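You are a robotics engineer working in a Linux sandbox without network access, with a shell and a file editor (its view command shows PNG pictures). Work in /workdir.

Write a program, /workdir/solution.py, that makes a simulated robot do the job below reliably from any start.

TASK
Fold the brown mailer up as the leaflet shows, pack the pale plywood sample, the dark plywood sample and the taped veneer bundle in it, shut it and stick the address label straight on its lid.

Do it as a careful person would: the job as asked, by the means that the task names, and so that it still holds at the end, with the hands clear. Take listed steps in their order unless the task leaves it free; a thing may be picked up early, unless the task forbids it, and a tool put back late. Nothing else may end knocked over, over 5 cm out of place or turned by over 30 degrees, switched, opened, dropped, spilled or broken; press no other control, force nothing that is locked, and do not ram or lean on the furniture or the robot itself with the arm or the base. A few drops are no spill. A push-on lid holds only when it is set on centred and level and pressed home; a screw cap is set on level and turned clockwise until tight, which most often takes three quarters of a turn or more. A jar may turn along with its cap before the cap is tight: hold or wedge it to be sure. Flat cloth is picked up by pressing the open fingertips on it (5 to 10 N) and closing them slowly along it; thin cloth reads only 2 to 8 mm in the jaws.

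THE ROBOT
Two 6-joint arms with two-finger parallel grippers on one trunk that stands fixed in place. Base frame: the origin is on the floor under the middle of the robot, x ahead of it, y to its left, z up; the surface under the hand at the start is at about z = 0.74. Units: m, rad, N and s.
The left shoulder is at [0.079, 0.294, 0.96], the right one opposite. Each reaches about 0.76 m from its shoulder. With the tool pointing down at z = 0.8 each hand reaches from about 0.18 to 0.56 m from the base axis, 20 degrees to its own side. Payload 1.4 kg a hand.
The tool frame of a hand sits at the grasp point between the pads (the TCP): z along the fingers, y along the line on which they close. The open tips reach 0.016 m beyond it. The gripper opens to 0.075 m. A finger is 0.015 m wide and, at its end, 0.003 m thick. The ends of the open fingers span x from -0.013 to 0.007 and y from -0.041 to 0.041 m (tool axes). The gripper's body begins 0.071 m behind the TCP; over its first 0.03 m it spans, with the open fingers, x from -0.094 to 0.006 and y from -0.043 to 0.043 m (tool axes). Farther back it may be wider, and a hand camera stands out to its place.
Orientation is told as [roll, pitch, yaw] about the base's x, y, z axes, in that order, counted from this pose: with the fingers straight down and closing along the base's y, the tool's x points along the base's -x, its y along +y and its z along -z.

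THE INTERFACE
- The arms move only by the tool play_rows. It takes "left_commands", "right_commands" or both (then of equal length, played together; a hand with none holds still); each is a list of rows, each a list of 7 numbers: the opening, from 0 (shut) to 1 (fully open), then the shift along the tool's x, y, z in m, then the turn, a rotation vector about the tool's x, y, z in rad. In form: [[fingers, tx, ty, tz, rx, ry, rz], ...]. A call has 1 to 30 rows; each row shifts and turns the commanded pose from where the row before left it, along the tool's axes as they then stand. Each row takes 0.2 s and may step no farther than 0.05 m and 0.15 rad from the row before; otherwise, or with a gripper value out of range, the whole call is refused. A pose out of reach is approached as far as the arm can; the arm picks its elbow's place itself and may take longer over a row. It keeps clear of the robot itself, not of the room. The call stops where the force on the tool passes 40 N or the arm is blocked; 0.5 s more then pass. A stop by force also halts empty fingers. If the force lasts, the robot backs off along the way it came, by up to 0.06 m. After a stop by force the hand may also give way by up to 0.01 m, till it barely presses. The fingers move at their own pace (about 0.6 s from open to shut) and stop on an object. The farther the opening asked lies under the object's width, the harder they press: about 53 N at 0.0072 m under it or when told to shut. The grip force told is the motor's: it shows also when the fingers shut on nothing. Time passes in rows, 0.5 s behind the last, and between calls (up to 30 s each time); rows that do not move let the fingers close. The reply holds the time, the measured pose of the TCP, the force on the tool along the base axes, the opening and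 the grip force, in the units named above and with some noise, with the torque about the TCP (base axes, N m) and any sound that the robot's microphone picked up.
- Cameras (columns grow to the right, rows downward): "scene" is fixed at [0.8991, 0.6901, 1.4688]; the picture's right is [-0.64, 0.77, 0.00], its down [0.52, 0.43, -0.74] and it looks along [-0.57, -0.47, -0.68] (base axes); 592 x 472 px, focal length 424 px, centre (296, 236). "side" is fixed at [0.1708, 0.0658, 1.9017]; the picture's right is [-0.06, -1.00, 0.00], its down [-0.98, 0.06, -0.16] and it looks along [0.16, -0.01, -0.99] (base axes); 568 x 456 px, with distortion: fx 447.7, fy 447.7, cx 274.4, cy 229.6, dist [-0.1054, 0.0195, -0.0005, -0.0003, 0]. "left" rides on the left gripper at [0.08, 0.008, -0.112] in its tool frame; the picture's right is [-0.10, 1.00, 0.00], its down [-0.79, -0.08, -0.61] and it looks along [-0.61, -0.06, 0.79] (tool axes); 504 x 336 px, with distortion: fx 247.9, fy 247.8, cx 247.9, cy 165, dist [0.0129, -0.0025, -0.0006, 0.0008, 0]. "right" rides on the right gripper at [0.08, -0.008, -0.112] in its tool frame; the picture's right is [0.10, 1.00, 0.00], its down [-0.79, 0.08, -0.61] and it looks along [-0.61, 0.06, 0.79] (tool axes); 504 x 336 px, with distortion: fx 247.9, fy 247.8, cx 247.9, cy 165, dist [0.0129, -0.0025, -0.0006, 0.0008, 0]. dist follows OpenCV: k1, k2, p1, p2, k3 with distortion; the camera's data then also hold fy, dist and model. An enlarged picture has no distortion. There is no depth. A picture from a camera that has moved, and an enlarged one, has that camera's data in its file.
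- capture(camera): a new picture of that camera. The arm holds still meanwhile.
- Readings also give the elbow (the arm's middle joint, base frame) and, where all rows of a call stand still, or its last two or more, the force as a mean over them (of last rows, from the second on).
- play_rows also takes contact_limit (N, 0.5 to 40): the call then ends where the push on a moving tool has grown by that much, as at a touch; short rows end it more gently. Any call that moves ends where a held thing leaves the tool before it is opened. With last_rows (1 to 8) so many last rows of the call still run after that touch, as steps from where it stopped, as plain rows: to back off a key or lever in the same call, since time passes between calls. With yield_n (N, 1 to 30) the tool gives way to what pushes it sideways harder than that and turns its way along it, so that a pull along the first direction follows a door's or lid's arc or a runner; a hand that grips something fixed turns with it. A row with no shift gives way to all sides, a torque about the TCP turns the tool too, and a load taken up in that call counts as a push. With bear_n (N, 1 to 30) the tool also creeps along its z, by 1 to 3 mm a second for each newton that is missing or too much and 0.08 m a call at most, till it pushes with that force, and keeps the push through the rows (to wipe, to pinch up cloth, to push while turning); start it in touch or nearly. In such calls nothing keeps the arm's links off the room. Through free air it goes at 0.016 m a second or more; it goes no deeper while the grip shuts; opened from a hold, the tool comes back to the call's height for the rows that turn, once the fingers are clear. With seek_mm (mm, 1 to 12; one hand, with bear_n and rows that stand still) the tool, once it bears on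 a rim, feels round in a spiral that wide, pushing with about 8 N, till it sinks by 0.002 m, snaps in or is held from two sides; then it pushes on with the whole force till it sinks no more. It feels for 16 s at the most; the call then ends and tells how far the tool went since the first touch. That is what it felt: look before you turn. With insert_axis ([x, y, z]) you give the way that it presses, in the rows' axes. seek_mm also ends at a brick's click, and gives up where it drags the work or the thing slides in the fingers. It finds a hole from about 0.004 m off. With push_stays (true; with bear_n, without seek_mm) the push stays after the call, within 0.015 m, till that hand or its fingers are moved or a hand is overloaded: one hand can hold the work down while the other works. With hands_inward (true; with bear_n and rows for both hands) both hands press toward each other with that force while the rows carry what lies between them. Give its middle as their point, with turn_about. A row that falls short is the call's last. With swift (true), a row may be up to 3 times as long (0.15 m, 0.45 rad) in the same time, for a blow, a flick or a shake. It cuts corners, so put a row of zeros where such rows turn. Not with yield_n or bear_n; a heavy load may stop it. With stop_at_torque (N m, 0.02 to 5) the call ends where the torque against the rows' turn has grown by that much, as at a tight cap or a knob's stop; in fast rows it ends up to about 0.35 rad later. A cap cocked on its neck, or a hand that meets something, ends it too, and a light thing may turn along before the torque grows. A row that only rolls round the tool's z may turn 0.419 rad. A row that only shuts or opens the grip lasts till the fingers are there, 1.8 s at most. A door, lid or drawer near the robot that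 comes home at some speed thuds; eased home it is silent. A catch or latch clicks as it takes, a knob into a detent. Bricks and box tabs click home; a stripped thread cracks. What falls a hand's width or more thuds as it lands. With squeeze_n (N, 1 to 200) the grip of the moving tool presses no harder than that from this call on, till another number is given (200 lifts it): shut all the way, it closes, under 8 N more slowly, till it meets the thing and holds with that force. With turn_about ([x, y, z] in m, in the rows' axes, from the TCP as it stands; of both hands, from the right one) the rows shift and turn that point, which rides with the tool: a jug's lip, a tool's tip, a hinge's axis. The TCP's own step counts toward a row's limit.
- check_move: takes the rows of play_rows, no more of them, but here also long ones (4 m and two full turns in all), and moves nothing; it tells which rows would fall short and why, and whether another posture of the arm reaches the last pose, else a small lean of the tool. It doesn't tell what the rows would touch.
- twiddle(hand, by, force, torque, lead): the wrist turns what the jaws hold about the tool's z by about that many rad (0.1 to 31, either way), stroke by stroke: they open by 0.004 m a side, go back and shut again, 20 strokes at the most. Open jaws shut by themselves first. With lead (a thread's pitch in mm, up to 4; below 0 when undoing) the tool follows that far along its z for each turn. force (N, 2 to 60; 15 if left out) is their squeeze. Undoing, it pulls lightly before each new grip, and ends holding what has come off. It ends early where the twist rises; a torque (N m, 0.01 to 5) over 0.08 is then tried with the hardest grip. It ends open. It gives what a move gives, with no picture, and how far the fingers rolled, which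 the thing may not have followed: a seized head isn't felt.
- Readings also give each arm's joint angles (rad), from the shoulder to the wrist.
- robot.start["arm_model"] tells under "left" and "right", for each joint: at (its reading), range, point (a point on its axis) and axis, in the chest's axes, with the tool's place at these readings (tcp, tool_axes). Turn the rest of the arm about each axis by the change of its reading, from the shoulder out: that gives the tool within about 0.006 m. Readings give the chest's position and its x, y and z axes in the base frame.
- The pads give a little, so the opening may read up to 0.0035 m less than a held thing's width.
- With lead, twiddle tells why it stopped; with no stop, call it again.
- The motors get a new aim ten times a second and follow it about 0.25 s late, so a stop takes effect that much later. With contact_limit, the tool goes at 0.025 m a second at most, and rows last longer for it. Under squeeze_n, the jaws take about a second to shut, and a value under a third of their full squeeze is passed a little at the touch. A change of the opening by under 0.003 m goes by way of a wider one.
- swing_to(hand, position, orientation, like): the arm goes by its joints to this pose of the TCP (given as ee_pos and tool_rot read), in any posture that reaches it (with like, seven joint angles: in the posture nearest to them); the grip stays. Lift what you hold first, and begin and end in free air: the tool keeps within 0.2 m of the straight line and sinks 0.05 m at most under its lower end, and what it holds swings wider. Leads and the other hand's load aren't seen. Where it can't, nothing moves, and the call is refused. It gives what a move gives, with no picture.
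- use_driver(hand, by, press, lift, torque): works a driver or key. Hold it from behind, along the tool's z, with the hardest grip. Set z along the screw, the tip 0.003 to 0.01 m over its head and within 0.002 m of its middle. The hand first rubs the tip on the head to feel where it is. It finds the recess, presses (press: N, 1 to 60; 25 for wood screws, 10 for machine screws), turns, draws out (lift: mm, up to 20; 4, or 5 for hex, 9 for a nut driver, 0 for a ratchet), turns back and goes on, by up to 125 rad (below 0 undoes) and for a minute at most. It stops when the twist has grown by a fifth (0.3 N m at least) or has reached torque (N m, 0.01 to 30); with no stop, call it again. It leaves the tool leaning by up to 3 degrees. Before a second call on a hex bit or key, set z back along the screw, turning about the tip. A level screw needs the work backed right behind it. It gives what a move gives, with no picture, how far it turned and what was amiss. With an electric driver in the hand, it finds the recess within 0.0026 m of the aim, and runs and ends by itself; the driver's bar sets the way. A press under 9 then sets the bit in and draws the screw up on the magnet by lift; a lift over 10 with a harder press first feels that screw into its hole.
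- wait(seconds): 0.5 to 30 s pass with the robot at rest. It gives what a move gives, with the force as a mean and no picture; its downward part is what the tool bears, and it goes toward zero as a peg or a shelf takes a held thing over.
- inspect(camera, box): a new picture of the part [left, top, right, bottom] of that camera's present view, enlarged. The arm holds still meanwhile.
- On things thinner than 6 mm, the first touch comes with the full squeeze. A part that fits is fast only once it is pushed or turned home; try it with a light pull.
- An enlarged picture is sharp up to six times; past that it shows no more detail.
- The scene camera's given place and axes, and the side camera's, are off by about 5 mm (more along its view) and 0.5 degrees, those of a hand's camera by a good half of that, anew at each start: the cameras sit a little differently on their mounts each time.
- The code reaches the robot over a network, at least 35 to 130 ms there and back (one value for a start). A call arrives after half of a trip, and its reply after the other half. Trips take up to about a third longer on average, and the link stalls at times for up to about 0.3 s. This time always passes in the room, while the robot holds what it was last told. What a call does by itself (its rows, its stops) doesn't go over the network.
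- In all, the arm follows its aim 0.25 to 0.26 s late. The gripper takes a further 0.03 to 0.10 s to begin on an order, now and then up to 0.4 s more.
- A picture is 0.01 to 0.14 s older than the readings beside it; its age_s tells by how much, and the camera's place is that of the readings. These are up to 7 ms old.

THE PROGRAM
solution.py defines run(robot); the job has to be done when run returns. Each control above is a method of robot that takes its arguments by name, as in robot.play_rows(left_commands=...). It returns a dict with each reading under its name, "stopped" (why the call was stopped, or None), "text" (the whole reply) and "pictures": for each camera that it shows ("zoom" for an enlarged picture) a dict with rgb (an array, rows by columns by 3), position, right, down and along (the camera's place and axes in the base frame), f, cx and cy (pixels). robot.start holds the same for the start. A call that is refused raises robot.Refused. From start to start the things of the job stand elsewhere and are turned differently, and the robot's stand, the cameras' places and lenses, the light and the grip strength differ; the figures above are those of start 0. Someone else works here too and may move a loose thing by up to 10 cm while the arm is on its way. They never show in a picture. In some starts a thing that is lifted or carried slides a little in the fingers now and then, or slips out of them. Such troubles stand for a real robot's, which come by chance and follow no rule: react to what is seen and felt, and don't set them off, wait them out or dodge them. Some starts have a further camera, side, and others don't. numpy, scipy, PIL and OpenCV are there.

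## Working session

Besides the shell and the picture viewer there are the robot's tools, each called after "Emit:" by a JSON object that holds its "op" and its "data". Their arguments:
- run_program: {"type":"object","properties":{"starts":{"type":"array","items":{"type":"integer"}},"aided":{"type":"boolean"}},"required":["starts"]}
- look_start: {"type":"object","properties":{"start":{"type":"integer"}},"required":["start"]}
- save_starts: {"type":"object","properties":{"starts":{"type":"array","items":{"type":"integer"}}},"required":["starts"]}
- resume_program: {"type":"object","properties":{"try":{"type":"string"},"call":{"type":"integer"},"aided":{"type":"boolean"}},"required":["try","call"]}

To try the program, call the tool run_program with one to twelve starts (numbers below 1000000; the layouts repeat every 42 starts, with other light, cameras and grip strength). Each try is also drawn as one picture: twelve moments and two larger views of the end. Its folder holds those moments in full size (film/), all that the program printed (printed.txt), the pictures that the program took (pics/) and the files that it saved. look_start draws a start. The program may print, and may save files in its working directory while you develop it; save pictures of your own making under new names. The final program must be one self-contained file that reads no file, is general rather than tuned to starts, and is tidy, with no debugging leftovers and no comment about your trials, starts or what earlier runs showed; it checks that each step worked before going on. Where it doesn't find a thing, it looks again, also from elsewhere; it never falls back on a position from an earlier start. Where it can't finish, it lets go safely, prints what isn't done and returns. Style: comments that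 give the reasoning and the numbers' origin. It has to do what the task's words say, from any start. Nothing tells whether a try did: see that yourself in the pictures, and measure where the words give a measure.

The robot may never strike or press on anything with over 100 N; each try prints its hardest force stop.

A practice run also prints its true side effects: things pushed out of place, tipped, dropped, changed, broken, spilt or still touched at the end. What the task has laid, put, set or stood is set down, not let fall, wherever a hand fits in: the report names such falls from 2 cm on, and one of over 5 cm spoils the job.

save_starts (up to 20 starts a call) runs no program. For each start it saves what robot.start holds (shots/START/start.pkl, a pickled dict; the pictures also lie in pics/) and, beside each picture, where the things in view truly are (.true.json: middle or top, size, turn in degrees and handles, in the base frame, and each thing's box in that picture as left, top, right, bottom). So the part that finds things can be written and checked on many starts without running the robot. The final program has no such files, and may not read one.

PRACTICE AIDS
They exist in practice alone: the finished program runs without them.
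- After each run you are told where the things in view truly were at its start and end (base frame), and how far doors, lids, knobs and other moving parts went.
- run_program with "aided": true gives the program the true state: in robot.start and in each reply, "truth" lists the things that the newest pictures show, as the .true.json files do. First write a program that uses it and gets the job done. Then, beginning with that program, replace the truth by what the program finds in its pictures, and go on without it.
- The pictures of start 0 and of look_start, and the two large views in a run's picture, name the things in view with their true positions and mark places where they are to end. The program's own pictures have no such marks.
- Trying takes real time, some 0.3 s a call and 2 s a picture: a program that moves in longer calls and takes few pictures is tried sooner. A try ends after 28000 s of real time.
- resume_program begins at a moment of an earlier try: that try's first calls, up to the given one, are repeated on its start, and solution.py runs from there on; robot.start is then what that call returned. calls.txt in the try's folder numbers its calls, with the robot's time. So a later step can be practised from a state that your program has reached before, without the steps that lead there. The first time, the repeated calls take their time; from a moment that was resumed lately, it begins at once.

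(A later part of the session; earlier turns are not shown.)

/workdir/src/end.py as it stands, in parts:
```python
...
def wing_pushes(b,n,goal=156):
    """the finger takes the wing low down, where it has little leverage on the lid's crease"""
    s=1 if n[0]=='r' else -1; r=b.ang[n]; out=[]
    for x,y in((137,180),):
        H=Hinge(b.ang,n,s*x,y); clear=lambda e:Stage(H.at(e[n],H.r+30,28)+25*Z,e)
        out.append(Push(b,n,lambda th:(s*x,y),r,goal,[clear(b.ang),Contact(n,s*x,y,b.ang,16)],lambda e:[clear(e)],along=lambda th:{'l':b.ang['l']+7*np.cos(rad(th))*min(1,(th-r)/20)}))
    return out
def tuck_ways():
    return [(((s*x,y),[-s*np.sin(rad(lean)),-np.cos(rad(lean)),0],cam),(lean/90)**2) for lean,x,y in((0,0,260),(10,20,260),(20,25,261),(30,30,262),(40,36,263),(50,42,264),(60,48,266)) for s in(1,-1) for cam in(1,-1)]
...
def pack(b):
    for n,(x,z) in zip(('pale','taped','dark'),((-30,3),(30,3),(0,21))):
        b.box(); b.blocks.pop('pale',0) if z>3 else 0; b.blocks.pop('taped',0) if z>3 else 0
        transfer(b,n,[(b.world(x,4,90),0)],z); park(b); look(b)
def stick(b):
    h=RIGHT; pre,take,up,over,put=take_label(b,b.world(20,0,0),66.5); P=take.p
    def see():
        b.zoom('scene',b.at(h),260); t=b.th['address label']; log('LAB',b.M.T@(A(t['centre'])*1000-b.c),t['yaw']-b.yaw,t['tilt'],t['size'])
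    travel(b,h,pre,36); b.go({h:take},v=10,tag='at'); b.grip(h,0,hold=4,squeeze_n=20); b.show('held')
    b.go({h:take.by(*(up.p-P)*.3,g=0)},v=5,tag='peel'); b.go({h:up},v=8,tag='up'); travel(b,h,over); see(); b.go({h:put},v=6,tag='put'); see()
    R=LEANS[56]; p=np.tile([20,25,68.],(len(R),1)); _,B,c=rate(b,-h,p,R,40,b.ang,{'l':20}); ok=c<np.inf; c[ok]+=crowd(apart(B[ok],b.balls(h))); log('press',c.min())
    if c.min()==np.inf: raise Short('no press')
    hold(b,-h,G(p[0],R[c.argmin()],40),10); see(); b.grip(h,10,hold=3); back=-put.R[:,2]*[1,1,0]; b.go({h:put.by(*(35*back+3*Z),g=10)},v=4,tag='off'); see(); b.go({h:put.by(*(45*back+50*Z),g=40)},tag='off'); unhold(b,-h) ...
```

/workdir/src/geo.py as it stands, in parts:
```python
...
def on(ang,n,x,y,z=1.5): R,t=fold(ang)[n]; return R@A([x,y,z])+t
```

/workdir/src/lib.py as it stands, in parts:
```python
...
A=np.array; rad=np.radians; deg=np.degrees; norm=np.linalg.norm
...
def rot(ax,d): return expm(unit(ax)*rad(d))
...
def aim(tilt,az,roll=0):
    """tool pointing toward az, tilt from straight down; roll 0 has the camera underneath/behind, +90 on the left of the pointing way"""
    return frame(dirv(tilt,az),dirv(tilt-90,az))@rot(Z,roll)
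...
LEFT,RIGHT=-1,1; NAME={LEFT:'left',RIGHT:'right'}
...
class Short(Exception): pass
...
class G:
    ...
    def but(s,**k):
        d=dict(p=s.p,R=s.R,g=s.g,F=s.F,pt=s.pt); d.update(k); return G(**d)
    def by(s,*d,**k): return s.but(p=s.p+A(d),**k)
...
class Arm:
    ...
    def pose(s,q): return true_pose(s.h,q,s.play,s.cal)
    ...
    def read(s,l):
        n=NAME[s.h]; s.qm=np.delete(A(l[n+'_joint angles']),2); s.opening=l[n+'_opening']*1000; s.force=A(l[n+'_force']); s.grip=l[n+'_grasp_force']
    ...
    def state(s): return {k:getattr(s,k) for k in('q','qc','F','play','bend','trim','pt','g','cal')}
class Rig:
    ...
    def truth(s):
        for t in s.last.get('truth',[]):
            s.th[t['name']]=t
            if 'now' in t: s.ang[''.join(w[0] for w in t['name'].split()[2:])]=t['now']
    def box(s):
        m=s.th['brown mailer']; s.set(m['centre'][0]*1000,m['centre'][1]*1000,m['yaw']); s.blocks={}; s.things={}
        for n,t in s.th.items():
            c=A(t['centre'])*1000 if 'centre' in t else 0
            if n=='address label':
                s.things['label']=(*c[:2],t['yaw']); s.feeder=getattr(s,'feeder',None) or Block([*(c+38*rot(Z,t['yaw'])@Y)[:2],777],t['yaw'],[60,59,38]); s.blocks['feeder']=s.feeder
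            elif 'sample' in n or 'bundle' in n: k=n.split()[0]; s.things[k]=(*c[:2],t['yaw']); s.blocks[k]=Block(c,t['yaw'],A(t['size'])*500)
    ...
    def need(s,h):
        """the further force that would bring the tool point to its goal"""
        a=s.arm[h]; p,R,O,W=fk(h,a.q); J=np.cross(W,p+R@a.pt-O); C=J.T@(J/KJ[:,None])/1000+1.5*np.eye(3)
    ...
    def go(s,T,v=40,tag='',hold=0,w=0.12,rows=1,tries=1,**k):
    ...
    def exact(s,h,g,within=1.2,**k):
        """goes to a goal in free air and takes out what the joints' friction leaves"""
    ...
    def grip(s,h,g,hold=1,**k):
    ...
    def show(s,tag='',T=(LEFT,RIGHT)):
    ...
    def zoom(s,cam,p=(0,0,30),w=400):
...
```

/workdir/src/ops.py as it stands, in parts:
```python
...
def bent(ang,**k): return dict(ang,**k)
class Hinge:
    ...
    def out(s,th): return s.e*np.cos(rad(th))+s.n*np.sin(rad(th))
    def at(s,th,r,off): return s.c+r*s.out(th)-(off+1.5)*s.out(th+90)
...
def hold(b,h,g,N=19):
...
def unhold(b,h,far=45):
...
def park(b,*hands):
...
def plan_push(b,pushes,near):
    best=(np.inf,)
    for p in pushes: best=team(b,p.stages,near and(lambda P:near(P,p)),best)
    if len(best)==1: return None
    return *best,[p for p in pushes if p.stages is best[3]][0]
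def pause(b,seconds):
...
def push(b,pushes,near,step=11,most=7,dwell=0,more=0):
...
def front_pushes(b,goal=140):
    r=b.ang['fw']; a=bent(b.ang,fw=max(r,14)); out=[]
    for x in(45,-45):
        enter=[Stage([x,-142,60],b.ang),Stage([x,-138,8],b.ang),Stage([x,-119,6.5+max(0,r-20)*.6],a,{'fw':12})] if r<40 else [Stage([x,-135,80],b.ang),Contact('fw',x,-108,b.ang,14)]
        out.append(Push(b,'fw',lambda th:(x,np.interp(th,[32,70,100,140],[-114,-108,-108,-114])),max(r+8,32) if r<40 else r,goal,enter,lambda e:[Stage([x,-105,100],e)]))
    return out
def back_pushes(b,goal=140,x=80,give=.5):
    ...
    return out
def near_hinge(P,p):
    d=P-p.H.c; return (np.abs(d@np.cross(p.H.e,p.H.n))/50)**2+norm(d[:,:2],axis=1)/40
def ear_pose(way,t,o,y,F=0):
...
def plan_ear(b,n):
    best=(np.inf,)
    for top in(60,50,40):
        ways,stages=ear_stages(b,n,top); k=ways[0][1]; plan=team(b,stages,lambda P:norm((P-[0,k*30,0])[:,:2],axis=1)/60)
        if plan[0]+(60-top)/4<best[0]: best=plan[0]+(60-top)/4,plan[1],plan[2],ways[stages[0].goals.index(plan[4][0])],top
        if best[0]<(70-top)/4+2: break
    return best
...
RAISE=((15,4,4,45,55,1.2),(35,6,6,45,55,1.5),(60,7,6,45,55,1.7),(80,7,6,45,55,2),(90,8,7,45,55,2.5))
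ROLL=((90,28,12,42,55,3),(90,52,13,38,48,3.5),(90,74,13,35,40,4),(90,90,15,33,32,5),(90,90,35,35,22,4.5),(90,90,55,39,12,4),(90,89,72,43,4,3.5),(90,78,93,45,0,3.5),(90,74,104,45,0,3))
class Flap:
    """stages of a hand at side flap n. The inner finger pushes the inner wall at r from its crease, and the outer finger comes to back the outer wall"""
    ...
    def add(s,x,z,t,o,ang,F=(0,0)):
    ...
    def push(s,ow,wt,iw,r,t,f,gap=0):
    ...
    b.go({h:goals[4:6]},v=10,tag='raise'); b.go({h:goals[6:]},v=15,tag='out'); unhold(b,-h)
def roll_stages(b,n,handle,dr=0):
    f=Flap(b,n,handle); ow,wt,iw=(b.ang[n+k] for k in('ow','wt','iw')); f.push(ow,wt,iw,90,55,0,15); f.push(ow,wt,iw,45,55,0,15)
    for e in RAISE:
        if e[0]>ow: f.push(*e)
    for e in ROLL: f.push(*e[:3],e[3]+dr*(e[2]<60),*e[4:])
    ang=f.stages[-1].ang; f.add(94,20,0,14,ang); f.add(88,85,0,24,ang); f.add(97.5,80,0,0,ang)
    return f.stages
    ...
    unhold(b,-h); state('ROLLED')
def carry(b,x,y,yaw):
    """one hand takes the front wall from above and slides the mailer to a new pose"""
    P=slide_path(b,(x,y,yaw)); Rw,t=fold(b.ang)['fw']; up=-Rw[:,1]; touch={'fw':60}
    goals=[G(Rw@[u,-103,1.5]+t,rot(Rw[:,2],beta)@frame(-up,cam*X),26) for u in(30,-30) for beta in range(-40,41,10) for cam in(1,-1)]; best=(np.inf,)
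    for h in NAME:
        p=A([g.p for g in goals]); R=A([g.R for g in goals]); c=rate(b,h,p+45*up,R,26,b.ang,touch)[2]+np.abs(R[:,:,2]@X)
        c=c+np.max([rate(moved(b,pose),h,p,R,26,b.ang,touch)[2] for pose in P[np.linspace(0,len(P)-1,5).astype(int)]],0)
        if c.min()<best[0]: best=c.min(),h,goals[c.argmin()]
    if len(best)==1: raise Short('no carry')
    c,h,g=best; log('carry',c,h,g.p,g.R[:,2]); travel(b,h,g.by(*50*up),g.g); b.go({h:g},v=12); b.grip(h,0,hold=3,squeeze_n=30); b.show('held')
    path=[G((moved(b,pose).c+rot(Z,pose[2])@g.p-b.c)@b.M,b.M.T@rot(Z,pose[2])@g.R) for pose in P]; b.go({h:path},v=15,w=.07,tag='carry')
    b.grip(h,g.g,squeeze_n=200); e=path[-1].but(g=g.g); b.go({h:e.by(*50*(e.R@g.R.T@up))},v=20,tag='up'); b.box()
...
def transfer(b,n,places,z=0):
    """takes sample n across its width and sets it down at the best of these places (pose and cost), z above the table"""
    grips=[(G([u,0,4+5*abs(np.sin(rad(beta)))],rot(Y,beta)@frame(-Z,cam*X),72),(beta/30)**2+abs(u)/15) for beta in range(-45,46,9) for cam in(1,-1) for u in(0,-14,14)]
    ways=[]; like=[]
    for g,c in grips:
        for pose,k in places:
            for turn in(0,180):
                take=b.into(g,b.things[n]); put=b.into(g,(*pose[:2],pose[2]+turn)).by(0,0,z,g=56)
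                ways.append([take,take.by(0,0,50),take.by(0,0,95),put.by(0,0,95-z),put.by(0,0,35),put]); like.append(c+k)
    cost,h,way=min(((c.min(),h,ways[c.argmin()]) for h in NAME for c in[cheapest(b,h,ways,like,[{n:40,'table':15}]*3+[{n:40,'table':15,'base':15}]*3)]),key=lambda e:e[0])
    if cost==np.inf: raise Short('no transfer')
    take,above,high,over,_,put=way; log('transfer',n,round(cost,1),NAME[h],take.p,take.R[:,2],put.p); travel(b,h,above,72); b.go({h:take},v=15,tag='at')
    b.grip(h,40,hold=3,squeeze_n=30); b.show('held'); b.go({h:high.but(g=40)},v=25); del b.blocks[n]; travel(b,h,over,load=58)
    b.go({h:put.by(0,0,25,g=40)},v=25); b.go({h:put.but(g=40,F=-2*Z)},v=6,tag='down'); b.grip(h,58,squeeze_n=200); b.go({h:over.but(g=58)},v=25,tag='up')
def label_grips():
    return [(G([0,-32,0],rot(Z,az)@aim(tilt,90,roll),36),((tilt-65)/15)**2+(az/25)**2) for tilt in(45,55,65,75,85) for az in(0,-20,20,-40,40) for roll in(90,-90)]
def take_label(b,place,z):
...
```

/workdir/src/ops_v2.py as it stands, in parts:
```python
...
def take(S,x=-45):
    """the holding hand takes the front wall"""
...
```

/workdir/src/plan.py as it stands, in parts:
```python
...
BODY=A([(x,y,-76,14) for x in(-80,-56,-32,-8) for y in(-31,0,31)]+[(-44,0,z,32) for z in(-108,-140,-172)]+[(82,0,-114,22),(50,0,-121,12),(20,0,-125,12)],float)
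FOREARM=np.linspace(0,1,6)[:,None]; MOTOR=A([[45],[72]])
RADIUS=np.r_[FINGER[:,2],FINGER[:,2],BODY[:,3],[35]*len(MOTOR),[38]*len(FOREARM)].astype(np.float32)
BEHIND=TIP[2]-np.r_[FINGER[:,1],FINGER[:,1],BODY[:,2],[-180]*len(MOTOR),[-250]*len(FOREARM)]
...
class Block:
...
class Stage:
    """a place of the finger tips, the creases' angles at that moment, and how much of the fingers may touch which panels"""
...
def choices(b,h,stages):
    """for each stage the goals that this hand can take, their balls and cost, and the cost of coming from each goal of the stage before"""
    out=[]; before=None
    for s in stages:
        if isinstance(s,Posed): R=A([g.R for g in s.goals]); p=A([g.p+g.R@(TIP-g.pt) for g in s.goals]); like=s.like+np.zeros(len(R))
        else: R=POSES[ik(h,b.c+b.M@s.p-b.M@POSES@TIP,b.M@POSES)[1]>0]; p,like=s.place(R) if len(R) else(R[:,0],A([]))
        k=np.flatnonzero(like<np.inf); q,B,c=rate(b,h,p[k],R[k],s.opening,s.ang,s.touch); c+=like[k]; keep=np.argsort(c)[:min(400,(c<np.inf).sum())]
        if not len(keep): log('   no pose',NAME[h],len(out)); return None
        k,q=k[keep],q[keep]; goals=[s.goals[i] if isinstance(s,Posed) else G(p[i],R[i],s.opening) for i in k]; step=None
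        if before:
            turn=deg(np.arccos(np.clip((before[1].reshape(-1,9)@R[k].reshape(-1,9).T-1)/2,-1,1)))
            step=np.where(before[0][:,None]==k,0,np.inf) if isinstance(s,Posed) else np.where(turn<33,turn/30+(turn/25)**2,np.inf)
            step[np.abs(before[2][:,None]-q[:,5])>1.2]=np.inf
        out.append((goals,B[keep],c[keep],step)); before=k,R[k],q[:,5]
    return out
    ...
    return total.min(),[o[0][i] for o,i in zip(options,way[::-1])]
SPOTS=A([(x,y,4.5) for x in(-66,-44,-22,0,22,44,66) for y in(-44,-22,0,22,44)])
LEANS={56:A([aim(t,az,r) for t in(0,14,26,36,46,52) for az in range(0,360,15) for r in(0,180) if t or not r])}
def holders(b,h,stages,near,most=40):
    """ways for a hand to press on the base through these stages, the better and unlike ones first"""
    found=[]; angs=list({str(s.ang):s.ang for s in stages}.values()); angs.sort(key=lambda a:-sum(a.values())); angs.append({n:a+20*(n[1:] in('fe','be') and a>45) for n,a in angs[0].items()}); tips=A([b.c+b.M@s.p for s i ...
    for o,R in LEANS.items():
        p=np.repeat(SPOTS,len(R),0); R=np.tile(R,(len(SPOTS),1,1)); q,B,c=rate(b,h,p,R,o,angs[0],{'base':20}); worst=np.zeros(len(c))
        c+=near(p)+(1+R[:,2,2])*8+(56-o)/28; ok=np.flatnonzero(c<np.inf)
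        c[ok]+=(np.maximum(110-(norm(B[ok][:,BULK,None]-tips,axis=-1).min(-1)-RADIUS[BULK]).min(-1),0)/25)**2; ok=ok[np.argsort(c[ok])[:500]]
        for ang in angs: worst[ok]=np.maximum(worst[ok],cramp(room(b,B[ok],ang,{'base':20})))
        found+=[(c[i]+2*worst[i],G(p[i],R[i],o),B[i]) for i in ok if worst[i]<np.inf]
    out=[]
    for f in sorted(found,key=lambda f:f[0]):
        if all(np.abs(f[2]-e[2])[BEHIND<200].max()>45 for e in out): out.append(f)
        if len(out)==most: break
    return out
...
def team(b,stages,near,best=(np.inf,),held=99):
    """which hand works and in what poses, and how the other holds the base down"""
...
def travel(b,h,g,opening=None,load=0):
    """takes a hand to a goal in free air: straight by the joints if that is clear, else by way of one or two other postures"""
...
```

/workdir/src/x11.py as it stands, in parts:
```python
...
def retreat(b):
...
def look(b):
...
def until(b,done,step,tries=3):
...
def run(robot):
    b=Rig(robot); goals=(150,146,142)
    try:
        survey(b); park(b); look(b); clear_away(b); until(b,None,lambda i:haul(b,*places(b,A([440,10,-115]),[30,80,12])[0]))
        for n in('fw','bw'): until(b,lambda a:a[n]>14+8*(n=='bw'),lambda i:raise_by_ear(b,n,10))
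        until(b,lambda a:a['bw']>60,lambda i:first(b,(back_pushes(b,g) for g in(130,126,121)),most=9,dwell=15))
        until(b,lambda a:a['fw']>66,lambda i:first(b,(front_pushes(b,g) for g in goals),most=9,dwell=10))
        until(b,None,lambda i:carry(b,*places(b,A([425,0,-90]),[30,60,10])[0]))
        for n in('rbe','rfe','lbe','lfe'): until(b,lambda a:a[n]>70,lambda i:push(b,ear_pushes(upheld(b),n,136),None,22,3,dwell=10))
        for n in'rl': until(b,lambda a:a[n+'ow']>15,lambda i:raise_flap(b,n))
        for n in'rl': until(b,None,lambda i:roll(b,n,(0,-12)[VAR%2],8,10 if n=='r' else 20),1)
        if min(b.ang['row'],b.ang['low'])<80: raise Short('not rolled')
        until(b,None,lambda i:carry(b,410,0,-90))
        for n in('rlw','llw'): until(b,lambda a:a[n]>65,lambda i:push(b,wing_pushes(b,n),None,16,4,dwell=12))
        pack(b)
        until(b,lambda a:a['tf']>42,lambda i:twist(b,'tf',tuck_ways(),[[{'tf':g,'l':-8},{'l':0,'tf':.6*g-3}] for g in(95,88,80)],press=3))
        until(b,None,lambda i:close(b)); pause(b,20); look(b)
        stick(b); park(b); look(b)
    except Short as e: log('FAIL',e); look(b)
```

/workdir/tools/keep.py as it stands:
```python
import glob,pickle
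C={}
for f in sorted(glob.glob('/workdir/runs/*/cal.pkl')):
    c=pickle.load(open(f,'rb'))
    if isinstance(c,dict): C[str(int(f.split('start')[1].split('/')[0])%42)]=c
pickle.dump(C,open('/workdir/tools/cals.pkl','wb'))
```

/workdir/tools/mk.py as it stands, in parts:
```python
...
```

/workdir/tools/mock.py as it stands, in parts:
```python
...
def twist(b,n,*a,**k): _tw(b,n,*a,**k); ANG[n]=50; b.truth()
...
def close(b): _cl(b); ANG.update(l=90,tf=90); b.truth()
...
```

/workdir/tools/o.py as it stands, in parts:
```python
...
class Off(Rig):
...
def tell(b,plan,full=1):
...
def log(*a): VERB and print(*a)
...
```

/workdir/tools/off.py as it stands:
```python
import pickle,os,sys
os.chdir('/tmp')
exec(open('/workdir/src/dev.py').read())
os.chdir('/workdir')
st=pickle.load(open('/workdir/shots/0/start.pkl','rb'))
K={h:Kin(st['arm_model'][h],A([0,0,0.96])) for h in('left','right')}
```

View /workdir/view/s.png

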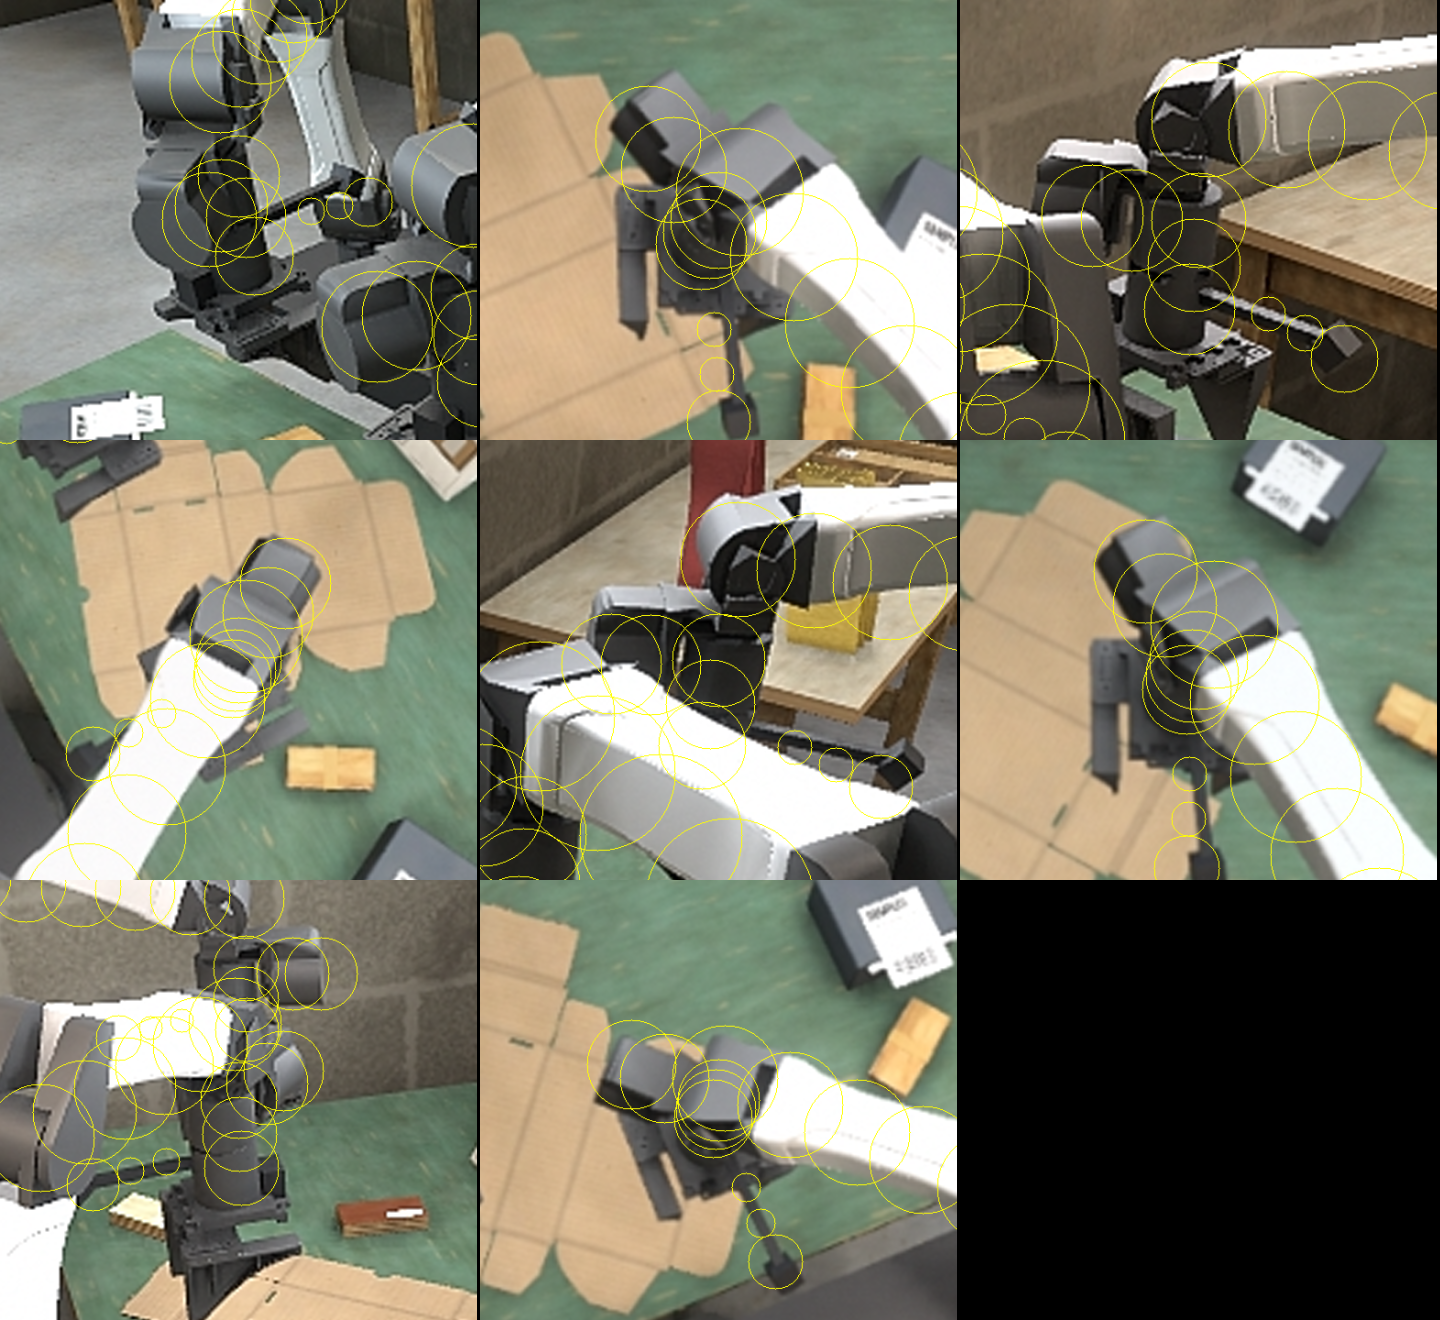

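```bash
cd /workdir; export OMP_NUM_THREADS=1; python3 - <<'E'
s=open('src/plan.py').read()
s=s.replace("MOTOR=A([[45],[72]])","MOTOR=A([[45],[68]])").replace("[35]*len(MOTOR)","[34]*len(MOTOR)")
s=s.replace("LEANS={56:A([aim(t,az,r) for t in(0,14,26,36,46,52) for az in range(0,360,15) for r in(0,180) if t or not r])}",
"LEAN=A([aim(t,az,r) for t in(0,14,26,36,46,52) for az in range(0,360,15) for r in(0,180) if t or not r]); LEANS={o:LEAN for o in(40,56,72)}")
s=s.replace("c+=near(p)+(1+R[:,2,2])*8+(56-o)/28","c+=near(p,o)+(1+R[:,2,2])*8")
open('src/plan.py','w').write(s)
s=open('src/ops.py').read()
s=s.replace("lambda P:near(P,p)","lambda P,o:near(P,o,p)")
s=s.replace("""def near_hinge(P,p):
    d=P-p.H.c; return (np.abs(d@np.cross(p.H.e,p.H.n))/50)**2+norm(d[:,:2],axis=1)/40""","""def near_hinge(P,o,p):
    d=P-p.H.c; lever=np.abs(d@p.axis)/o; return np.where(lever<1.65,3*lever**2,np.inf)+norm(d[:,:2],axis=1)/80+abs(o-60)/20""")
s=s.replace("lambda P:norm((P-[0,k*30,0])[:,:2],axis=1)/60","lambda P,o:norm((P-[0,k*30,0])[:,:2],axis=1)/60+abs(o-56)/20")
s=s.replace("for x in(45,-45):\n        enter=[Stage([x,-142","for x in(45,-45,22,-22,68,-68):\n        enter=[Stage([x,-142")
open('src/ops.py','w').write(s)
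s=open('src/lib.py').read()
s=s.replace("[60,59,38]); s.blocks['feeder']=s.feeder","[72,71,44]); s.blocks['feeder']=s.feeder; s.blocks['label']=Block(c,t['yaw'],[45,57,10])")
open('src/lib.py','w').write(s)
E
cat > /tmp/t3.py <<'E'
exec(open('/workdir/tools/o.py').read())
for pose in[(440,10,-115),(440,10,-90),(470,0,-90),(470,0,-110),(410,0,-90),(440,60,-115),(440,-50,-115),(480,50,-130)]:
    b=Off(pose,fw=26,bw=70); t=time.time(); pl=plan_push(b,front_pushes(b,143),near_hinge)
    print(pose,round(time.time()-t,1),pl and pl[-1].H.x,end=' '); tell(b,pl,pose==(440,10,-115))
E
python3 /tmp/t3.py
```

```text
(440, 10, -115) 7.3 22 17.9 left hold (array([66. , 22. ,  4.5]), '(36,-165,-0)', 40)
   [  22. -142.   60.] (36,60,-105) [ 31.  12. 150. -16.  76.  86.] 0.0 {} 135 {'l': (1.0, 195), 'tf': (0.8, 195), 'rlw': (1.0, 195)} 
   [  22. -138.    8.] (36,60,-105) [ 31.  28. 150. -32.  76.  85.] 0.0 {} 130 {'l': (1.0, 195), 'tf': (0.8, 195), 'rlw': (1.0, 195)} 
   [  22. -119.   10.] (48,65,-105) [ 31.  39. 155. -60.  76.  92.] 0.0 {} 133 {'l': (1.0, 195), 'tf': (0.8, 195), 'rlw': (1.0, 195)} 
   [  22. -110.   22.] (48,65,-105) [ 31.  35. 154. -55.  76.  92.] 0.0 {} 122 {'l': (1.0, 195), 'tf': (0.8, 195), 'rlw': (1.0, 195)} off9
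   [ 22. -93.  39.] (48,65,-105) [ 30.  30. 150. -47.  76.  92.] 0.0 {} 102 {'l': (1.0, 195), 'tf': (0.8, 195), 'rlw': (1.0, 195)} off4
   [ 22. -75.  46.] (48,65,-105) [ 30.  29. 146. -42.  76.  92.] 0.0 {} 86 {'l': (1.0, 195), 'tf': (0.8, 195), 'rlw': (1.0, 195)} off3
   [ 22. -57.  48.] (48,65,-105) [ 30.  31. 142. -39.  75.  91.] 0.0 {} 70 {'l': (1.0, 195), 'tf': (0.8, 195), 'rlw': (1.0, 195)} off2
   [ 22. -38.  46.] (48,65,-105) [ 29.  33. 137. -37.  75.  91.] 0.0 {} 56 {'l': (1.0, 195), 'tf': (0.8, 195), 'rlw': (1.0, 195)} off2
   [ 22. -21.  35.] (48,65,-105) [ 29.  37. 133. -36.  75.  91.] 0.0 {} 49 {'fw': (0.9, 56), 'l': (1.0, 195), 'tf': (0.8, 195), 'rlw': (1.0, 195)} off1
   [ 22. -35.  47.] (48,65,-105) [ 29.  33. 136. -36.  75.  91.] 0.0 {} 54 {'l': (1.0, 195), 'tf': (0.8, 195), 'rlw': (1.0, 195)} off1
   [ 22. -53.  54.] (48,65,-105) [ 30.  30. 141. -37.  75.  91.] 0.0 {} 66 {'l': (1.0, 195), 'tf': (0.8, 195), 'rlw': (1.0, 195)} off2
   [ 22. -79.  53.] (48,65,-105) [ 30.  27. 147. -41.  76.  92.] 0.0 {} 88 {'l': (1.0, 195), 'tf': (0.8, 195), 'rlw': (1.0, 195)} off2
   [  22. -105.  100.] (48,65,-105) [ 31.  10. 152. -29.  76.  92.] 0.0 {} 115 {'l': (1.0, 195), 'tf': (0.8, 195), 'rlw': (1.0, 195)} 
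(440, 10, -90) 7.7 45 22.1 right hold (array([-66. ,  22. ,   4.5]), '(26,90,0)', 72)
(470, 0, -90) 6.5 45 19.7 right hold (array([-66. ,  22. ,   4.5]), '(26,90,0)', 72)
(470, 0, -110) 6.7 -68 19.1 left hold (array([44. , 22. ,  4.5]), '(26,90,0)', 72)
(410, 0, -90) 7.3 45 25.1 right hold (array([-66. ,  22. ,   4.5]), '(26,90,0)', 72)
(440, 60, -115) 6.4 22 16.1 left hold (array([66. , 22. ,  4.5]), '(36,-165,-0)', 40)
(440, -50, -115) 6.7 -68 19.1 left hold (array([44. , 22. ,  4.5]), '(26,90,0)', 72)
(480, 50, -130) 5.4 22 14.7 left hold (array([66. , 22. ,  4.5]), '(36,-165,-0)', 40)
```

```bash
cd /workdir; export OMP_NUM_THREADS=1; sed -i 's/np.where(lever<1.65,3\*lever\*\*2,np.inf)/np.where(lever<1.65,7*lever**2,np.inf)/' src/ops.py; sed -i 's/for x in(-66,-44,-22,0,22,44,66) for y in(-44,-22,0,22,44)\])/for x in(-66,-44,-22,0,22,44,66) for y in(-44,-22,0,22,33,44)])/' src/plan.py; python3 /tmp/t3.py | grep -v "^   "; cat > /tmp/t4.py <<'E'
exec(open('/workdir/tools/o.py').read())
for pose in[(440,10,-115),(440,10,-100),(470,0,-110),(410,0,-110),(440,60,-115),(440,-50,-115),(480,50,-130),(410,80,-120)]:
    b=Off(pose,fw=26,bw=27); t=time.time()
    for goal in(130,126,121,112):
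        pl=plan_push(b,back_pushes(b,goal),near_hinge)
        if pl: break
    print(pose,goal,round(time.time()-t,1),pl and pl[-1].H.x,end=' '); tell(b,pl,pose==(440,10,-115))
E
python3 /tmp/t4.py | cut -c1-170
```

```text
(440, 10, -115) 8.2 -22 17.6 left hold (array([-22. ,  33. ,   4.5]), '(14,180,0)', 40)
(440, 10, -90) 8.1 -45 20.5 left hold (array([-22. ,  33. ,   4.5]), '(26,165,0)', 40)
(470, 0, -90) 7.0 45 18.4 right hold (array([22. , 33. ,  4.5]), '(26,15,0)', 40)
(470, 0, -110) 7.1 22 16.3 left hold (array([44. , 33. ,  4.5]), '(26,165,0)', 40)
(410, 0, -90) 9.8 45 25.7 right hold (array([22. , 33. ,  4.5]), '(26,15,0)', 40)
(440, 60, -115) 11.6 -68 17.5 left hold (array([-44. ,  33. ,   4.5]), '(26,165,0)', 40)
(440, -50, -115) 8.9 -22 16.6 left hold (array([ 0. , 33. ,  4.5]), '(26,165,0)', 40)
(480, 50, -130) 7.3 45 15.8 left hold (array([66. , 33. ,  4.5]), '(26,165,0)', 40)
(440, 10, -115) 126 1.8 80 14.0 right hold (array([ 66. , -44. ,   4.5]), '(46,105,0)', 56)
   [200. 136.  72.] (60,-166,90) [-12.  54.  83.  45.  30.  -2.] 0.0 {} 207 {} 
   [165. 147.  28.] (60,-166,90) [-8. 62. 78. 34. 30.  6.] 0.0 {} 195 {} 
   [125. 142.  16.] (60,-166,90) [-3. 64. 78. 24. 31. 15.] 0.1 {} 161 {} 
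   [ 98. 126.  28.] (72,-174,90) [ -1.  61.  99. -23.  25.  45.] 0.1 {} 126 {} 
   [80. 95. 45.] (72,-149,105) [ 3. 79. 50. 60. 18.  5.] 0.8 {'rlw': (0.9, 91)} 133 {} off4
   [80. 76. 54.] (60,-152,105) [ 5. 61. 76. 38. 30. 20.] 0.0 {} 102 {} off4
   [80. 54. 56.] (60,-152,105) [ 7. 57. 84. 31. 30. 23.] 0.0 {} 90 {} off3
   [80. 33. 48.] (60,-152,105) [ 8. 55. 92. 24. 30. 26.] 0.0 {} 73 {'tf': (0.8, 195)} off3
   [80. 49. 55.] (60,-152,105) [ 7. 56. 86. 30. 30. 24.] 0.0 {} 87 {} off3
   [80. 66. 56.] (60,-152,105) [ 6. 59. 80. 35. 30. 22.] 0.0 {} 97 {} off4
   [80. 90. 50.] (60,-152,105) [ 5. 65. 69. 43. 30. 19.] 0.0 {} 111 {} off4
   [130. 103.  68.] (60,-152,105) [-2. 63. 68. 56. 30.  7.] 0.0 {} 150 {} 
   [190. 102.  72.] (60,-152,105) [-9. 62. 71. 66. 32. -7.] 0.0 {} 180 {} 
(440, 10, -100) 130 0.7 80 21.4 right hold (array([ 66. , -44. ,   4.5]), '(46,90,0)', 56)
(470, 0, -110) 126 1.2 80 13.6 right hold (array([ 66. , -44. ,   4.5]), '(46,105,0)', 56)
(410, 0, -110) 126 1.7 80 12.5 right hold (array([ 66. , -44. ,   4.5]), '(46,105,0)', 56)
(440, 60, -115) 126 1.5 80 15.9 right hold (array([ 66. , -44. ,   4.5]), '(46,105,0)', 56)
(440, -50, -115) 126 1.3 80 13.6 right hold (array([ 66. , -44. ,   4.5]), '(46,105,0)', 56)
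(480, 50, -130) 121 2.1 80 14.7 right hold (array([ 66. , -44. ,   4.5]), '(46,90,0)', 56)
(410, 80, -120) 126 2.1 80 17.7 right hold (array([ 66. , -44. ,   4.5]), '(46,105,0)', 56)
```

```bash
cd /workdir; export OMP_NUM_THREADS=1; python3 - <<'E'
s=open('src/plan.py').read()
s=s.replace("""            step[np.abs(before[2][:,None]-q[:,5])>1.2]=np.inf
        out.append((goals,B[keep],c[keep],step)); before=k,R[k],q[:,5]""","""            swing=np.abs(before[2][:,None]-q[:,3:]).max(-1); step+=np.where(swing<1.2,(np.maximum(swing-.4,0)/.25)**2,np.inf)
        out.append((goals,B[keep],c[keep],step)); before=k,R[k],q[:,3:]""")
open('src/plan.py','w').write(s)
s=open('src/ops.py').read()
a=s.index("def roll_stages"); e=s.index("def carry")
s=s[:a]+'''REROLL=((90,72,56,45,18,4),(90,78,72,45,8,4))+ROLL[-2:]
def roll_stages(b,n,handle,dr=0):
    f=Flap(b,n,handle); ow,wt,iw=(b.ang[n+k] for k in('ow','wt','iw'))
    if wt<25:
        f.push(ow,wt,iw,90,55,0,15); f.push(ow,wt,iw,45,55,0,15)
        for e in RAISE:
            if e[0]>ow: f.push(*e)
        for e in ROLL: f.push(*e[:3],e[3]+dr*(e[2]<60),*e[4:])
    else:
        for th,r,t,o,back,F in((ow,50,55,75,60,0),(ow,50,55,75,10,0),((ow+90)/2,48,55,75,0,1.5),(90,46,55,75,0,3),(90,42,40,68,0,3)):
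            ang=bent(f.now,**{n+'ow':th}); x,_,z=on(ang,n+'ow',f.s*(103.3+r),0,0)*[f.s,1,1]+rot(Y,t)@[-o,0,back]; f.add(x,z,t,o,ang,-F*A([np.sin(rad(th)),-np.cos(rad(th))]))
        f.push(90,wt+5,iw+5,45,27,3)
        for e in REROLL: f.push(*e)
    ang=f.stages[-1].ang; f.add(94,20,0,14,ang); f.add(88,85,0,24,ang); f.add(97.5,80,0,0,ang)
    return f.stages
def roll(b,n,dr=0,squeeze=35):
    other='rl'[n=='r']; handle='fw' if b.ang[other+'ow']>80 else other+'be'; stages=roll_stages(b,n,handle,dr); plan=team(b,stages,handle); state=lambda tag:log(tag,b.clicks-clicks,[b.ang[n+k] for k in('ow','wt','iw')],b.ang['bw'],b.ang['fw'],a.opening)
    if len(plan)==1: raise Short('no plan')
    cost,h,g,_,goals=plan; log('plan roll',n,round(cost,1),NAME[h],goals[-1].p,goals[-1].R[:,2],goals[-1].R[:,0],'hold',g.way); clicks=b.clicks; a=b.arm[h]
    travel(b,h,goals[0],goals[0].g); hold(b,-h,g); b.go({h:goals[1]},v=15,squeeze_n=12); dF=0*Z; path=goals[2:-3]
    for i,e in enumerate(path,len(ROLL)-len(path)):
        for k in range(1+2*(i>1)):
            b.go({h:e.but(F=e.F+dF)},v=8,w=.07,tag=f'roll{i}'); free=[i<5,1,1]; need=b.need(h)*free; dF=dF*free+.6*need; dF*=min(1,6/(norm(dF)+1e-6))
            if norm(need)<1.5: break
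        if i==3: state('DWELT')
    shut,up,over=goals[-3:]
    for k in range(4):
        b.go({h:shut.but(g=0)},rows=3,hold=6,squeeze_n=squeeze if k<2 else 60); b.show('shut'); state('SHUT')
        if a.opening<13: break
        b.go({h:shut.but(g=a.opening+4)},hold=1); state('EASED')
    b.zoom('scene',(0,0,40),330); b.go({h:shut.but(g=0)},hold=3,squeeze_n=10); state('LIGHT')
    b.go({h:[shut.by(0,y,-z,g=0,F=-9*Z) for y,z in((8,2),(-8,4),(0,6))]},v=4,tag='slide'); state('SLID')
    b.go({h:shut.but(p=b.at(h,shut.pt))}); b.grip(h,24,squeeze_n=200); state('OPEN'); b.go({h:up},v=20,tag='up'); b.truth()
    if b.ang[n+'ow']>80 and b.clicks==clicks:
        b.exact(h,over); b.go({h:over.by(0,0,-13)},v=5); b.go({h:over.by(0,0,-14,F=-22*Z)},tag='press'); pause(b,3); b.zoom('scene',(0,0,40),330); state('PRESSED'); b.go({h:[over.by(0,0,-13),over.by(0,0,15)]})
    unhold(b,-h); state('ROLLED')
'''+s[e:]
s=s.replace("""travel(b,h,above,72); b.go({h:take},v=15,tag='at')
""","""travel(b,h,above,72)
    before=b.things[n]; b.zoom(NAME[h],take.p,200); b.box()
    if norm(np.subtract(before,b.things[n]))>4: return transfer(b,n,places,z)
    b.go({h:take},v=15,tag='at')
""")
open('src/ops.py','w').write(s)
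s=open('src/x11.py').read()
s=s.replace("goals=(150,146,142)","goals=(144,140,136)")
a=s.index("        for n in'rl': until(b,None,lambda i:roll")
s=s[:a]+'''        for n in'rl': until(b,lambda a:a[n+'ow']>85,lambda i:roll(b,n,(0,-12)[VAR%2],(35,60)[VAR%2]))
    except Short as e: log('FAIL',e); return look(b)
    def tuck(): until(b,lambda a:a['tf']>42,lambda i:twist(b,'tf',tuck_ways(),[[{'tf':g,'l':-8},{'l':0,'tf':.6*g-3}] for g in(95,88,80)],press=3))
    def wing(n): until(b,lambda a:a[n]>65,lambda i:push(b,wing_pushes(b,n),None,16,4,dwell=12),2)
    for step in(lambda:until(b,None,lambda i:carry(b,410,0,-90)),lambda:wing('rlw'),lambda:wing('llw'),lambda:pack(b),tuck,lambda:until(b,None,lambda i:close(b),1),lambda:stick(b)):
        try: step()
        except Short as e: log('FAIL',e); retreat(b); look(b)
    park(b); pause(b,20); look(b)
'''
open('src/x11.py','w').write(s)
E
cat > /tmp/t5.py <<'E'
exec(open('/workdir/tools/o.py').read())
E=dict(rfe=87,lfe=87,rbe=85,lbe=85,fw=87)
for pose in[(415,0,-90),(430,30,-90)]:
    b=Off(pose,**E,bw=72,row=50,rwt=58,riw=40,low=24); pl=team(b,roll_stages(b,'r','lbe'),'lbe'); tell(b,pl,pose[1]==0)
    b=Off(pose,**dict(E,row=90,rwt=90,riw=90,bw=91,low=50,lwt=58,liw=49)); pl=team(b,roll_stages(b,'l','fw'),'fw'); tell(b,pl,0)
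    b=Off(pose,**E,bw=65,row=25,low=24); pl=team(b,roll_stages(b,'r','lbe'),'lbe'); tell(b,pl,0)
E
python3 /tmp/t5.py | cut -c1-170; cat tools/mock.py | head -40
```

```text
2.7 right hold (array([-101.5,   17.5,   38. ]), '(40,88,0)', 0)
   [143. -12. 135.] (60,145,71) [ -2.  18. 142. -24.  43.  33.] 0.0 {} 220 {'lbe': (-1.5, 9)} 
   [102. -12. 106.] (60,145,71) [  6.  26. 144. -38.  49.  41.] 0.0 {} 187 {'lbe': (-1.5, 9)} 
   [ 78. -12. 108.] (60,145,71) [ 10.  26. 144. -41.  52.  45.] 0.0 {} 164 {'lbe': (-1.5, 9)} 
   [ 62. -12. 109.] (60,145,71) [ 13.  26. 143. -42.  55.  47.] 0.0 {} 148 {'lbe': (-1.5, 9)} 
   [ 53. -12.  87.] (48,138,59) [ 20.  22. 138. -25.  69.  40.] 0.0 {} 128 {'lbe': (-1.5, 9)} 
   [ 54. -12.  57.] (39,128,46) [ 25.  23. 133. -15.  82.  36.] 0.0 {} 117 {'lbe': (-1.5, 9)} 
   [ 60. -12.  41.] (35,118,33) [ 29.  25. 129.  -8.  90.  34.] 0.0 {} 116 {'lbe': (-1.5, 9)} 
   [ 72. -12.  28.] (31,104,16) [ 33.  27. 124.  -1. 100.  32.] 0.0 {} 87 {'lbe': (-1.5, 9)} 
   [ 87. -12.  22.] (30,90,-0) [ 35.  29. 120.   5. 107.  31.] 0.0 {} 67 {'lbe': (-1.5, 9)} 
   [ 92. -12.  22.] (30,90,-0) [ 35.  29. 121.   5. 106.  31.] 0.0 {} 70 {'lbe': (-1.5, 9)} 
   [ 94. -12.  20.] (30,90,-0) [ 34.  29. 121.   4. 106.  31.] 0.0 {} 73 {'lbe': (-1.5, 9)} 
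   [ 88. -12.  85.] (30,90,-0) [ 34.  20. 117.  18. 106.  31.] 0.0 {} 79 {'lbe': (-1.5, 9)} 
   [ 98. -12.  80.] (30,90,-0) [ 35.  21. 117.  17. 107.  31.] 0.0 {} 75 {'lbe': (-1.5, 9)} 
2.7 left hold (array([ 32. , -63.4,  37.9]), '(40,176,-5)', 0)
3.3 right hold (array([-101.5,   17.5,   38. ]), '(40,88,0)', 0)
2.7 right hold (array([-101.5,   17.5,   38. ]), '(40,88,0)', 0)
2.7 left hold (array([ 32. , -63.4,  37.9]), '(40,176,-5)', 0)
3.3 right hold (array([-101.5,   17.5,   38. ]), '(40,88,0)', 0)
# smoke test of solution.py on an ideal robot: mock.py START
import os,sys,pickle,json,glob
s0=int(sys.argv[1]); os.makedirs(f'/tmp/m_start{s0}',exist_ok=True); os.chdir(f'/tmp/m_start{s0}'); exec(open('/workdir/solution.py').read())
class Mock:
    Refused=Exception
    def __init__(s):
        s.start=pickle.load(open(f'/workdir/shots/{s0%42}/start.pkl','rb')); s.t=0; s.n=0
        s.start['truth']=[t for f in glob.glob(f'/workdir/shots/{s0%42}/pics/*.true.json') for t in json.load(open(f))['things']]
        if CMD:
            for h in NAME: s.start[NAME[h]+'_joint angles']=np.insert(CMD[h]['qc'],2,0)
            s.start['truth']=[]; ANG.update(CMD['ang'])
        s.pose={h:fk(h,np.delete(A(s.start[NAME[h]+'_joint angles']),2))[:2] for h in NAME}; s.l=dict(s.start,text='',stopped=None,truth=[])
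    def play_rows(s,**k):
        for h in NAME:
            p,R=s.pose[h]
            for r in k.get(NAME[h]+'_commands',[]): p=p+R@A(r[1:4])*1000; R=R@expm(r[4:]); s.l[NAME[h]+'_opening']=r[0]*.075
            s.pose[h]=p,R; s.l[NAME[h]+'_joint angles']=np.insert(ik(h,p,R)[0],2,0)
        s.t+=.5+.2*max(len(k.get(n+'_commands',[])) for n in NAME.values()); s.l['t']=round(s.t,1); return dict(s.l)
    def capture(s,camera): return dict(s.l,pictures=s.start['pictures'])
    def inspect(s,**k): return dict(s.l)
    def wait(s,seconds): return dict(s.l)
    def swing_to(s,**k): return dict(s.l)
Rig.need=lambda s,h:A([0,0,1e-6]); Rig.at=lambda s,h,pt=TIP:s.goal(h,pt).p
ANG={k:0 for k in PANELS}; ANG.update({a.split('=')[0]:float(a.split('=')[1]) for a in sys.argv[2:]}); _tr=Rig.truth
def _t(s): _tr(s); s.ang=dict(ANG)
Rig.truth=_t; _b=Rig.box
def _box(s):
    if not hasattr(s,'blocks'): _b(s)
Rig.box=_box; _rf=raise_flap
def raise_flap(b,n): _rf(b,n); ANG[n+'ow']=27; b.truth()
_tk=take_ear
def take_ear(b,h,*a):
    try: _tk(b,h,*a)
    except Short as e:
        if str(e)!='ear slips': raise
_e=raise_by_ear
def raise_by_ear(b,n,*a): _e(b,n,*a); ANG[n]=28; b.truth()
_s=sweep
def sweep(b,h,p,*a,**k): r=_s(b,h,p,*a,**k); ANG[p.H.name]={'fw':85,'bw':66}.get(p.H.name,85); b.truth(); return r
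_c=carry
```

```bash
cd /workdir; export OMP_NUM_THREADS=1; sed -n '40,$p' tools/mock.py; python3 tools/mk.py x11; time python3 tools/mock.py 37 | tail -5; grep -E "^(RETRY|FAIL|plan|transfer|label|press)" /tmp/m_start37/log.txt | cut -c1-170
```

```text
_c=carry
def carry(b,*p): _c(b,*p); b.set(*p)
_tf=transfer
def transfer(b,n,places,*a):
    _tf(b,n,places,*a); p=places[0][0]; b.things[n]=p; b.blocks[n]=Block([*p[:2],749],p[2],[50,24,9])
_r=roll
def roll(b,n,*a): _r(b,n,*a); ANG.update({n+k:90 for k in('ow','wt','iw')},fw=90,bw=90); b.truth()
_tw=twist
def twist(b,n,*a,**k): _tw(b,n,*a,**k); ANG[n]=50; b.truth()
_cl=close
def close(b): _cl(b); ANG.update(l=90,tf=90); b.truth()
learn=lambda *a:True
m=Mock(); t0=time.time(); run(m); print('time',m.t,'cpu',round(time.time()-t0)); print(''.join(l for l in open('log.txt') if l.startswith(('FAIL','RETRY','press ','plan','ear','drag ','carry','transfer','label'))))
if os.path.exists('cal.pkl'): os.remove('cal.pkl')
plan close 2.2 left [  0.   51.8 177.1] [ 0.5  0.1 -0.9] [56, 56, 59, 61, 54, 46, 47, 53, 60, 62, 61, 75, 75, 75, 75]
press 934.8 L[0 -16 72] d[0 0 0] F[0 0 0] o75 
label inf [-0.4  0.6 -0.7]
FAIL no label

transfer pale 0.2 left [-322.8   51.     4. ] [ 0.  0. -1.] [-461.9  -23.9    4. ]
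transfer taped 0.2 right [380.7 -93.    4. ] [ 0.  0. -1.] [500.8 -74.3   4. ]
plan haul 0.0 left (1, -1, -1, 26)
plan ear fw 1.2 right (1, -1, 1, 38) 60 hold [-22.  -22.    4.5] [ 0.  0. -1.] 56
plan ear bw 1.2 right (1, 1, 1, 26) 60 hold [-44.  -22.    4.5] [ 0.  0. -1.] 56
plan bw 18.8 right 80 hold [ 66.  -44.    4.5] [-0.2  0.7 -0.7] 56
plan fw 18.0 left -68 hold [-44.   33.    4.5] [-0.6  0.  -0.8] 40
plan rbe 11.0 right 150 hold [-32.  -63.4  37.9] [ 0.3  0.  -0.9] 0
plan rfe 0.1 right 150 hold [-32.  -63.4  37.9] [ 0.2  0.1 -1. ] 0
plan lbe 3.5 left -150 hold [ 32.  -63.4  37.9] [-0.3  0.  -0.9] 0
plan lfe 0.1 left -150 hold [ 32.  -63.4  37.9] [-0.2  0.1 -1. ] 0
plan raise r 0.1 right hold ('fw', -32, 0, -1)
plan raise l 0.1 left hold ('fw', 32, 0, 1)
plan roll r 3.3 right [ 97.5 -12.   80. ] [ 0.   0.5 -0.9] [ 0.  -0.9 -0.5] hold ('lbe', -144, 40, -1)
plan roll l 3.2 left [-97.5 -12.   80. ] [ 0.   0.5 -0.9] [ 0.  -0.9 -0.5] hold ('fw', 32, 40, 1)
plan rlw 1.3 right 137 hold [-32.  -63.4  37.9] [ 0.3  0.  -0.9] 0
plan llw 1.3 left -137 hold [ 32.  -63.4  37.9] [-0.5  0.  -0.9] 0
transfer pale 1.4 left [-482.   -25.     6.9] [ 0.   0.6 -0.8] [-30.    4.    9.9]
transfer taped 1.4 right [482.  -25.    6.9] [ 0.   0.6 -0.8] [30.   4.   9.9]
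transfer dark 1.4 left [-536.    69.     6.9] [-0.6 -0.2 -0.8] [ 0.   4.  27.9]
plan twist tf 7.5 right [{'tf': 95, 'l': -8}, {'l': 0, 'tf': 54.0}] [ 36.   61.5 203. ] [-0.6 -0.  -0.8] [ 0.8 -0.  -0.6] None
plan close 2.2 left [  0.   51.8 177.1] [ 0.5  0.1 -0.9] [56, 56, 59, 61, 54, 46, 47, 53, 60, 62, 61, 75, 75, 75, 75]
press 934.8 L[0 -16 72] d[0 0 0] F[0 0 0] o75 
pressed 934.8 L[0 -16 72] d[0 0 0] F[0 0 0] o75 R[261 -135 287] d[0 0 0] F[0 -1 1] o75 
label inf [-0.4  0.6 -0.7]
FAIL no label
real	0m45.839s
user	0m42.847s
sys	0m2.980s
```

```bash
cd /workdir; export OMP_NUM_THREADS=1; python3 - <<'E'
s=open('src/end.py').read()
s=s.replace("    h=RIGHT; pre,take,up,over,put=take_label","    f=b.blocks['feeder']=copy.copy(b.feeder); f.half=f.half-[12,12,6]; del b.blocks['label']; h=RIGHT; pre,take,up,over,put=take_label")
open('src/end.py','w').write(s)
E
python3 tools/mk.py x11; python3 tools/mock.py 41 | tail -6 | cut -c1-150
```

```text
plan twist tf 3.0 right [{'tf': 88, 'l': -8}, {'l': 0, 'tf': 49.8}] [ 36.   61.5 203. ] [-0.6 -0.  -0.8] [ 0.8 -0.  -0.6] None
plan close 2.2 left [  0.   51.8 177.1] [ 0.5  0.1 -0.9] [56, 56, 59, 61, 54, 46, 47, 53, 60, 62, 61, 75, 75, 75, 75]
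press 951.5 L[0 -16 72] d[0 0 0] F[0 0 -1] o75 
label 0.6400000000000001 [ 0.1  0.9 -0.4]
press 0.058987639571293375
```

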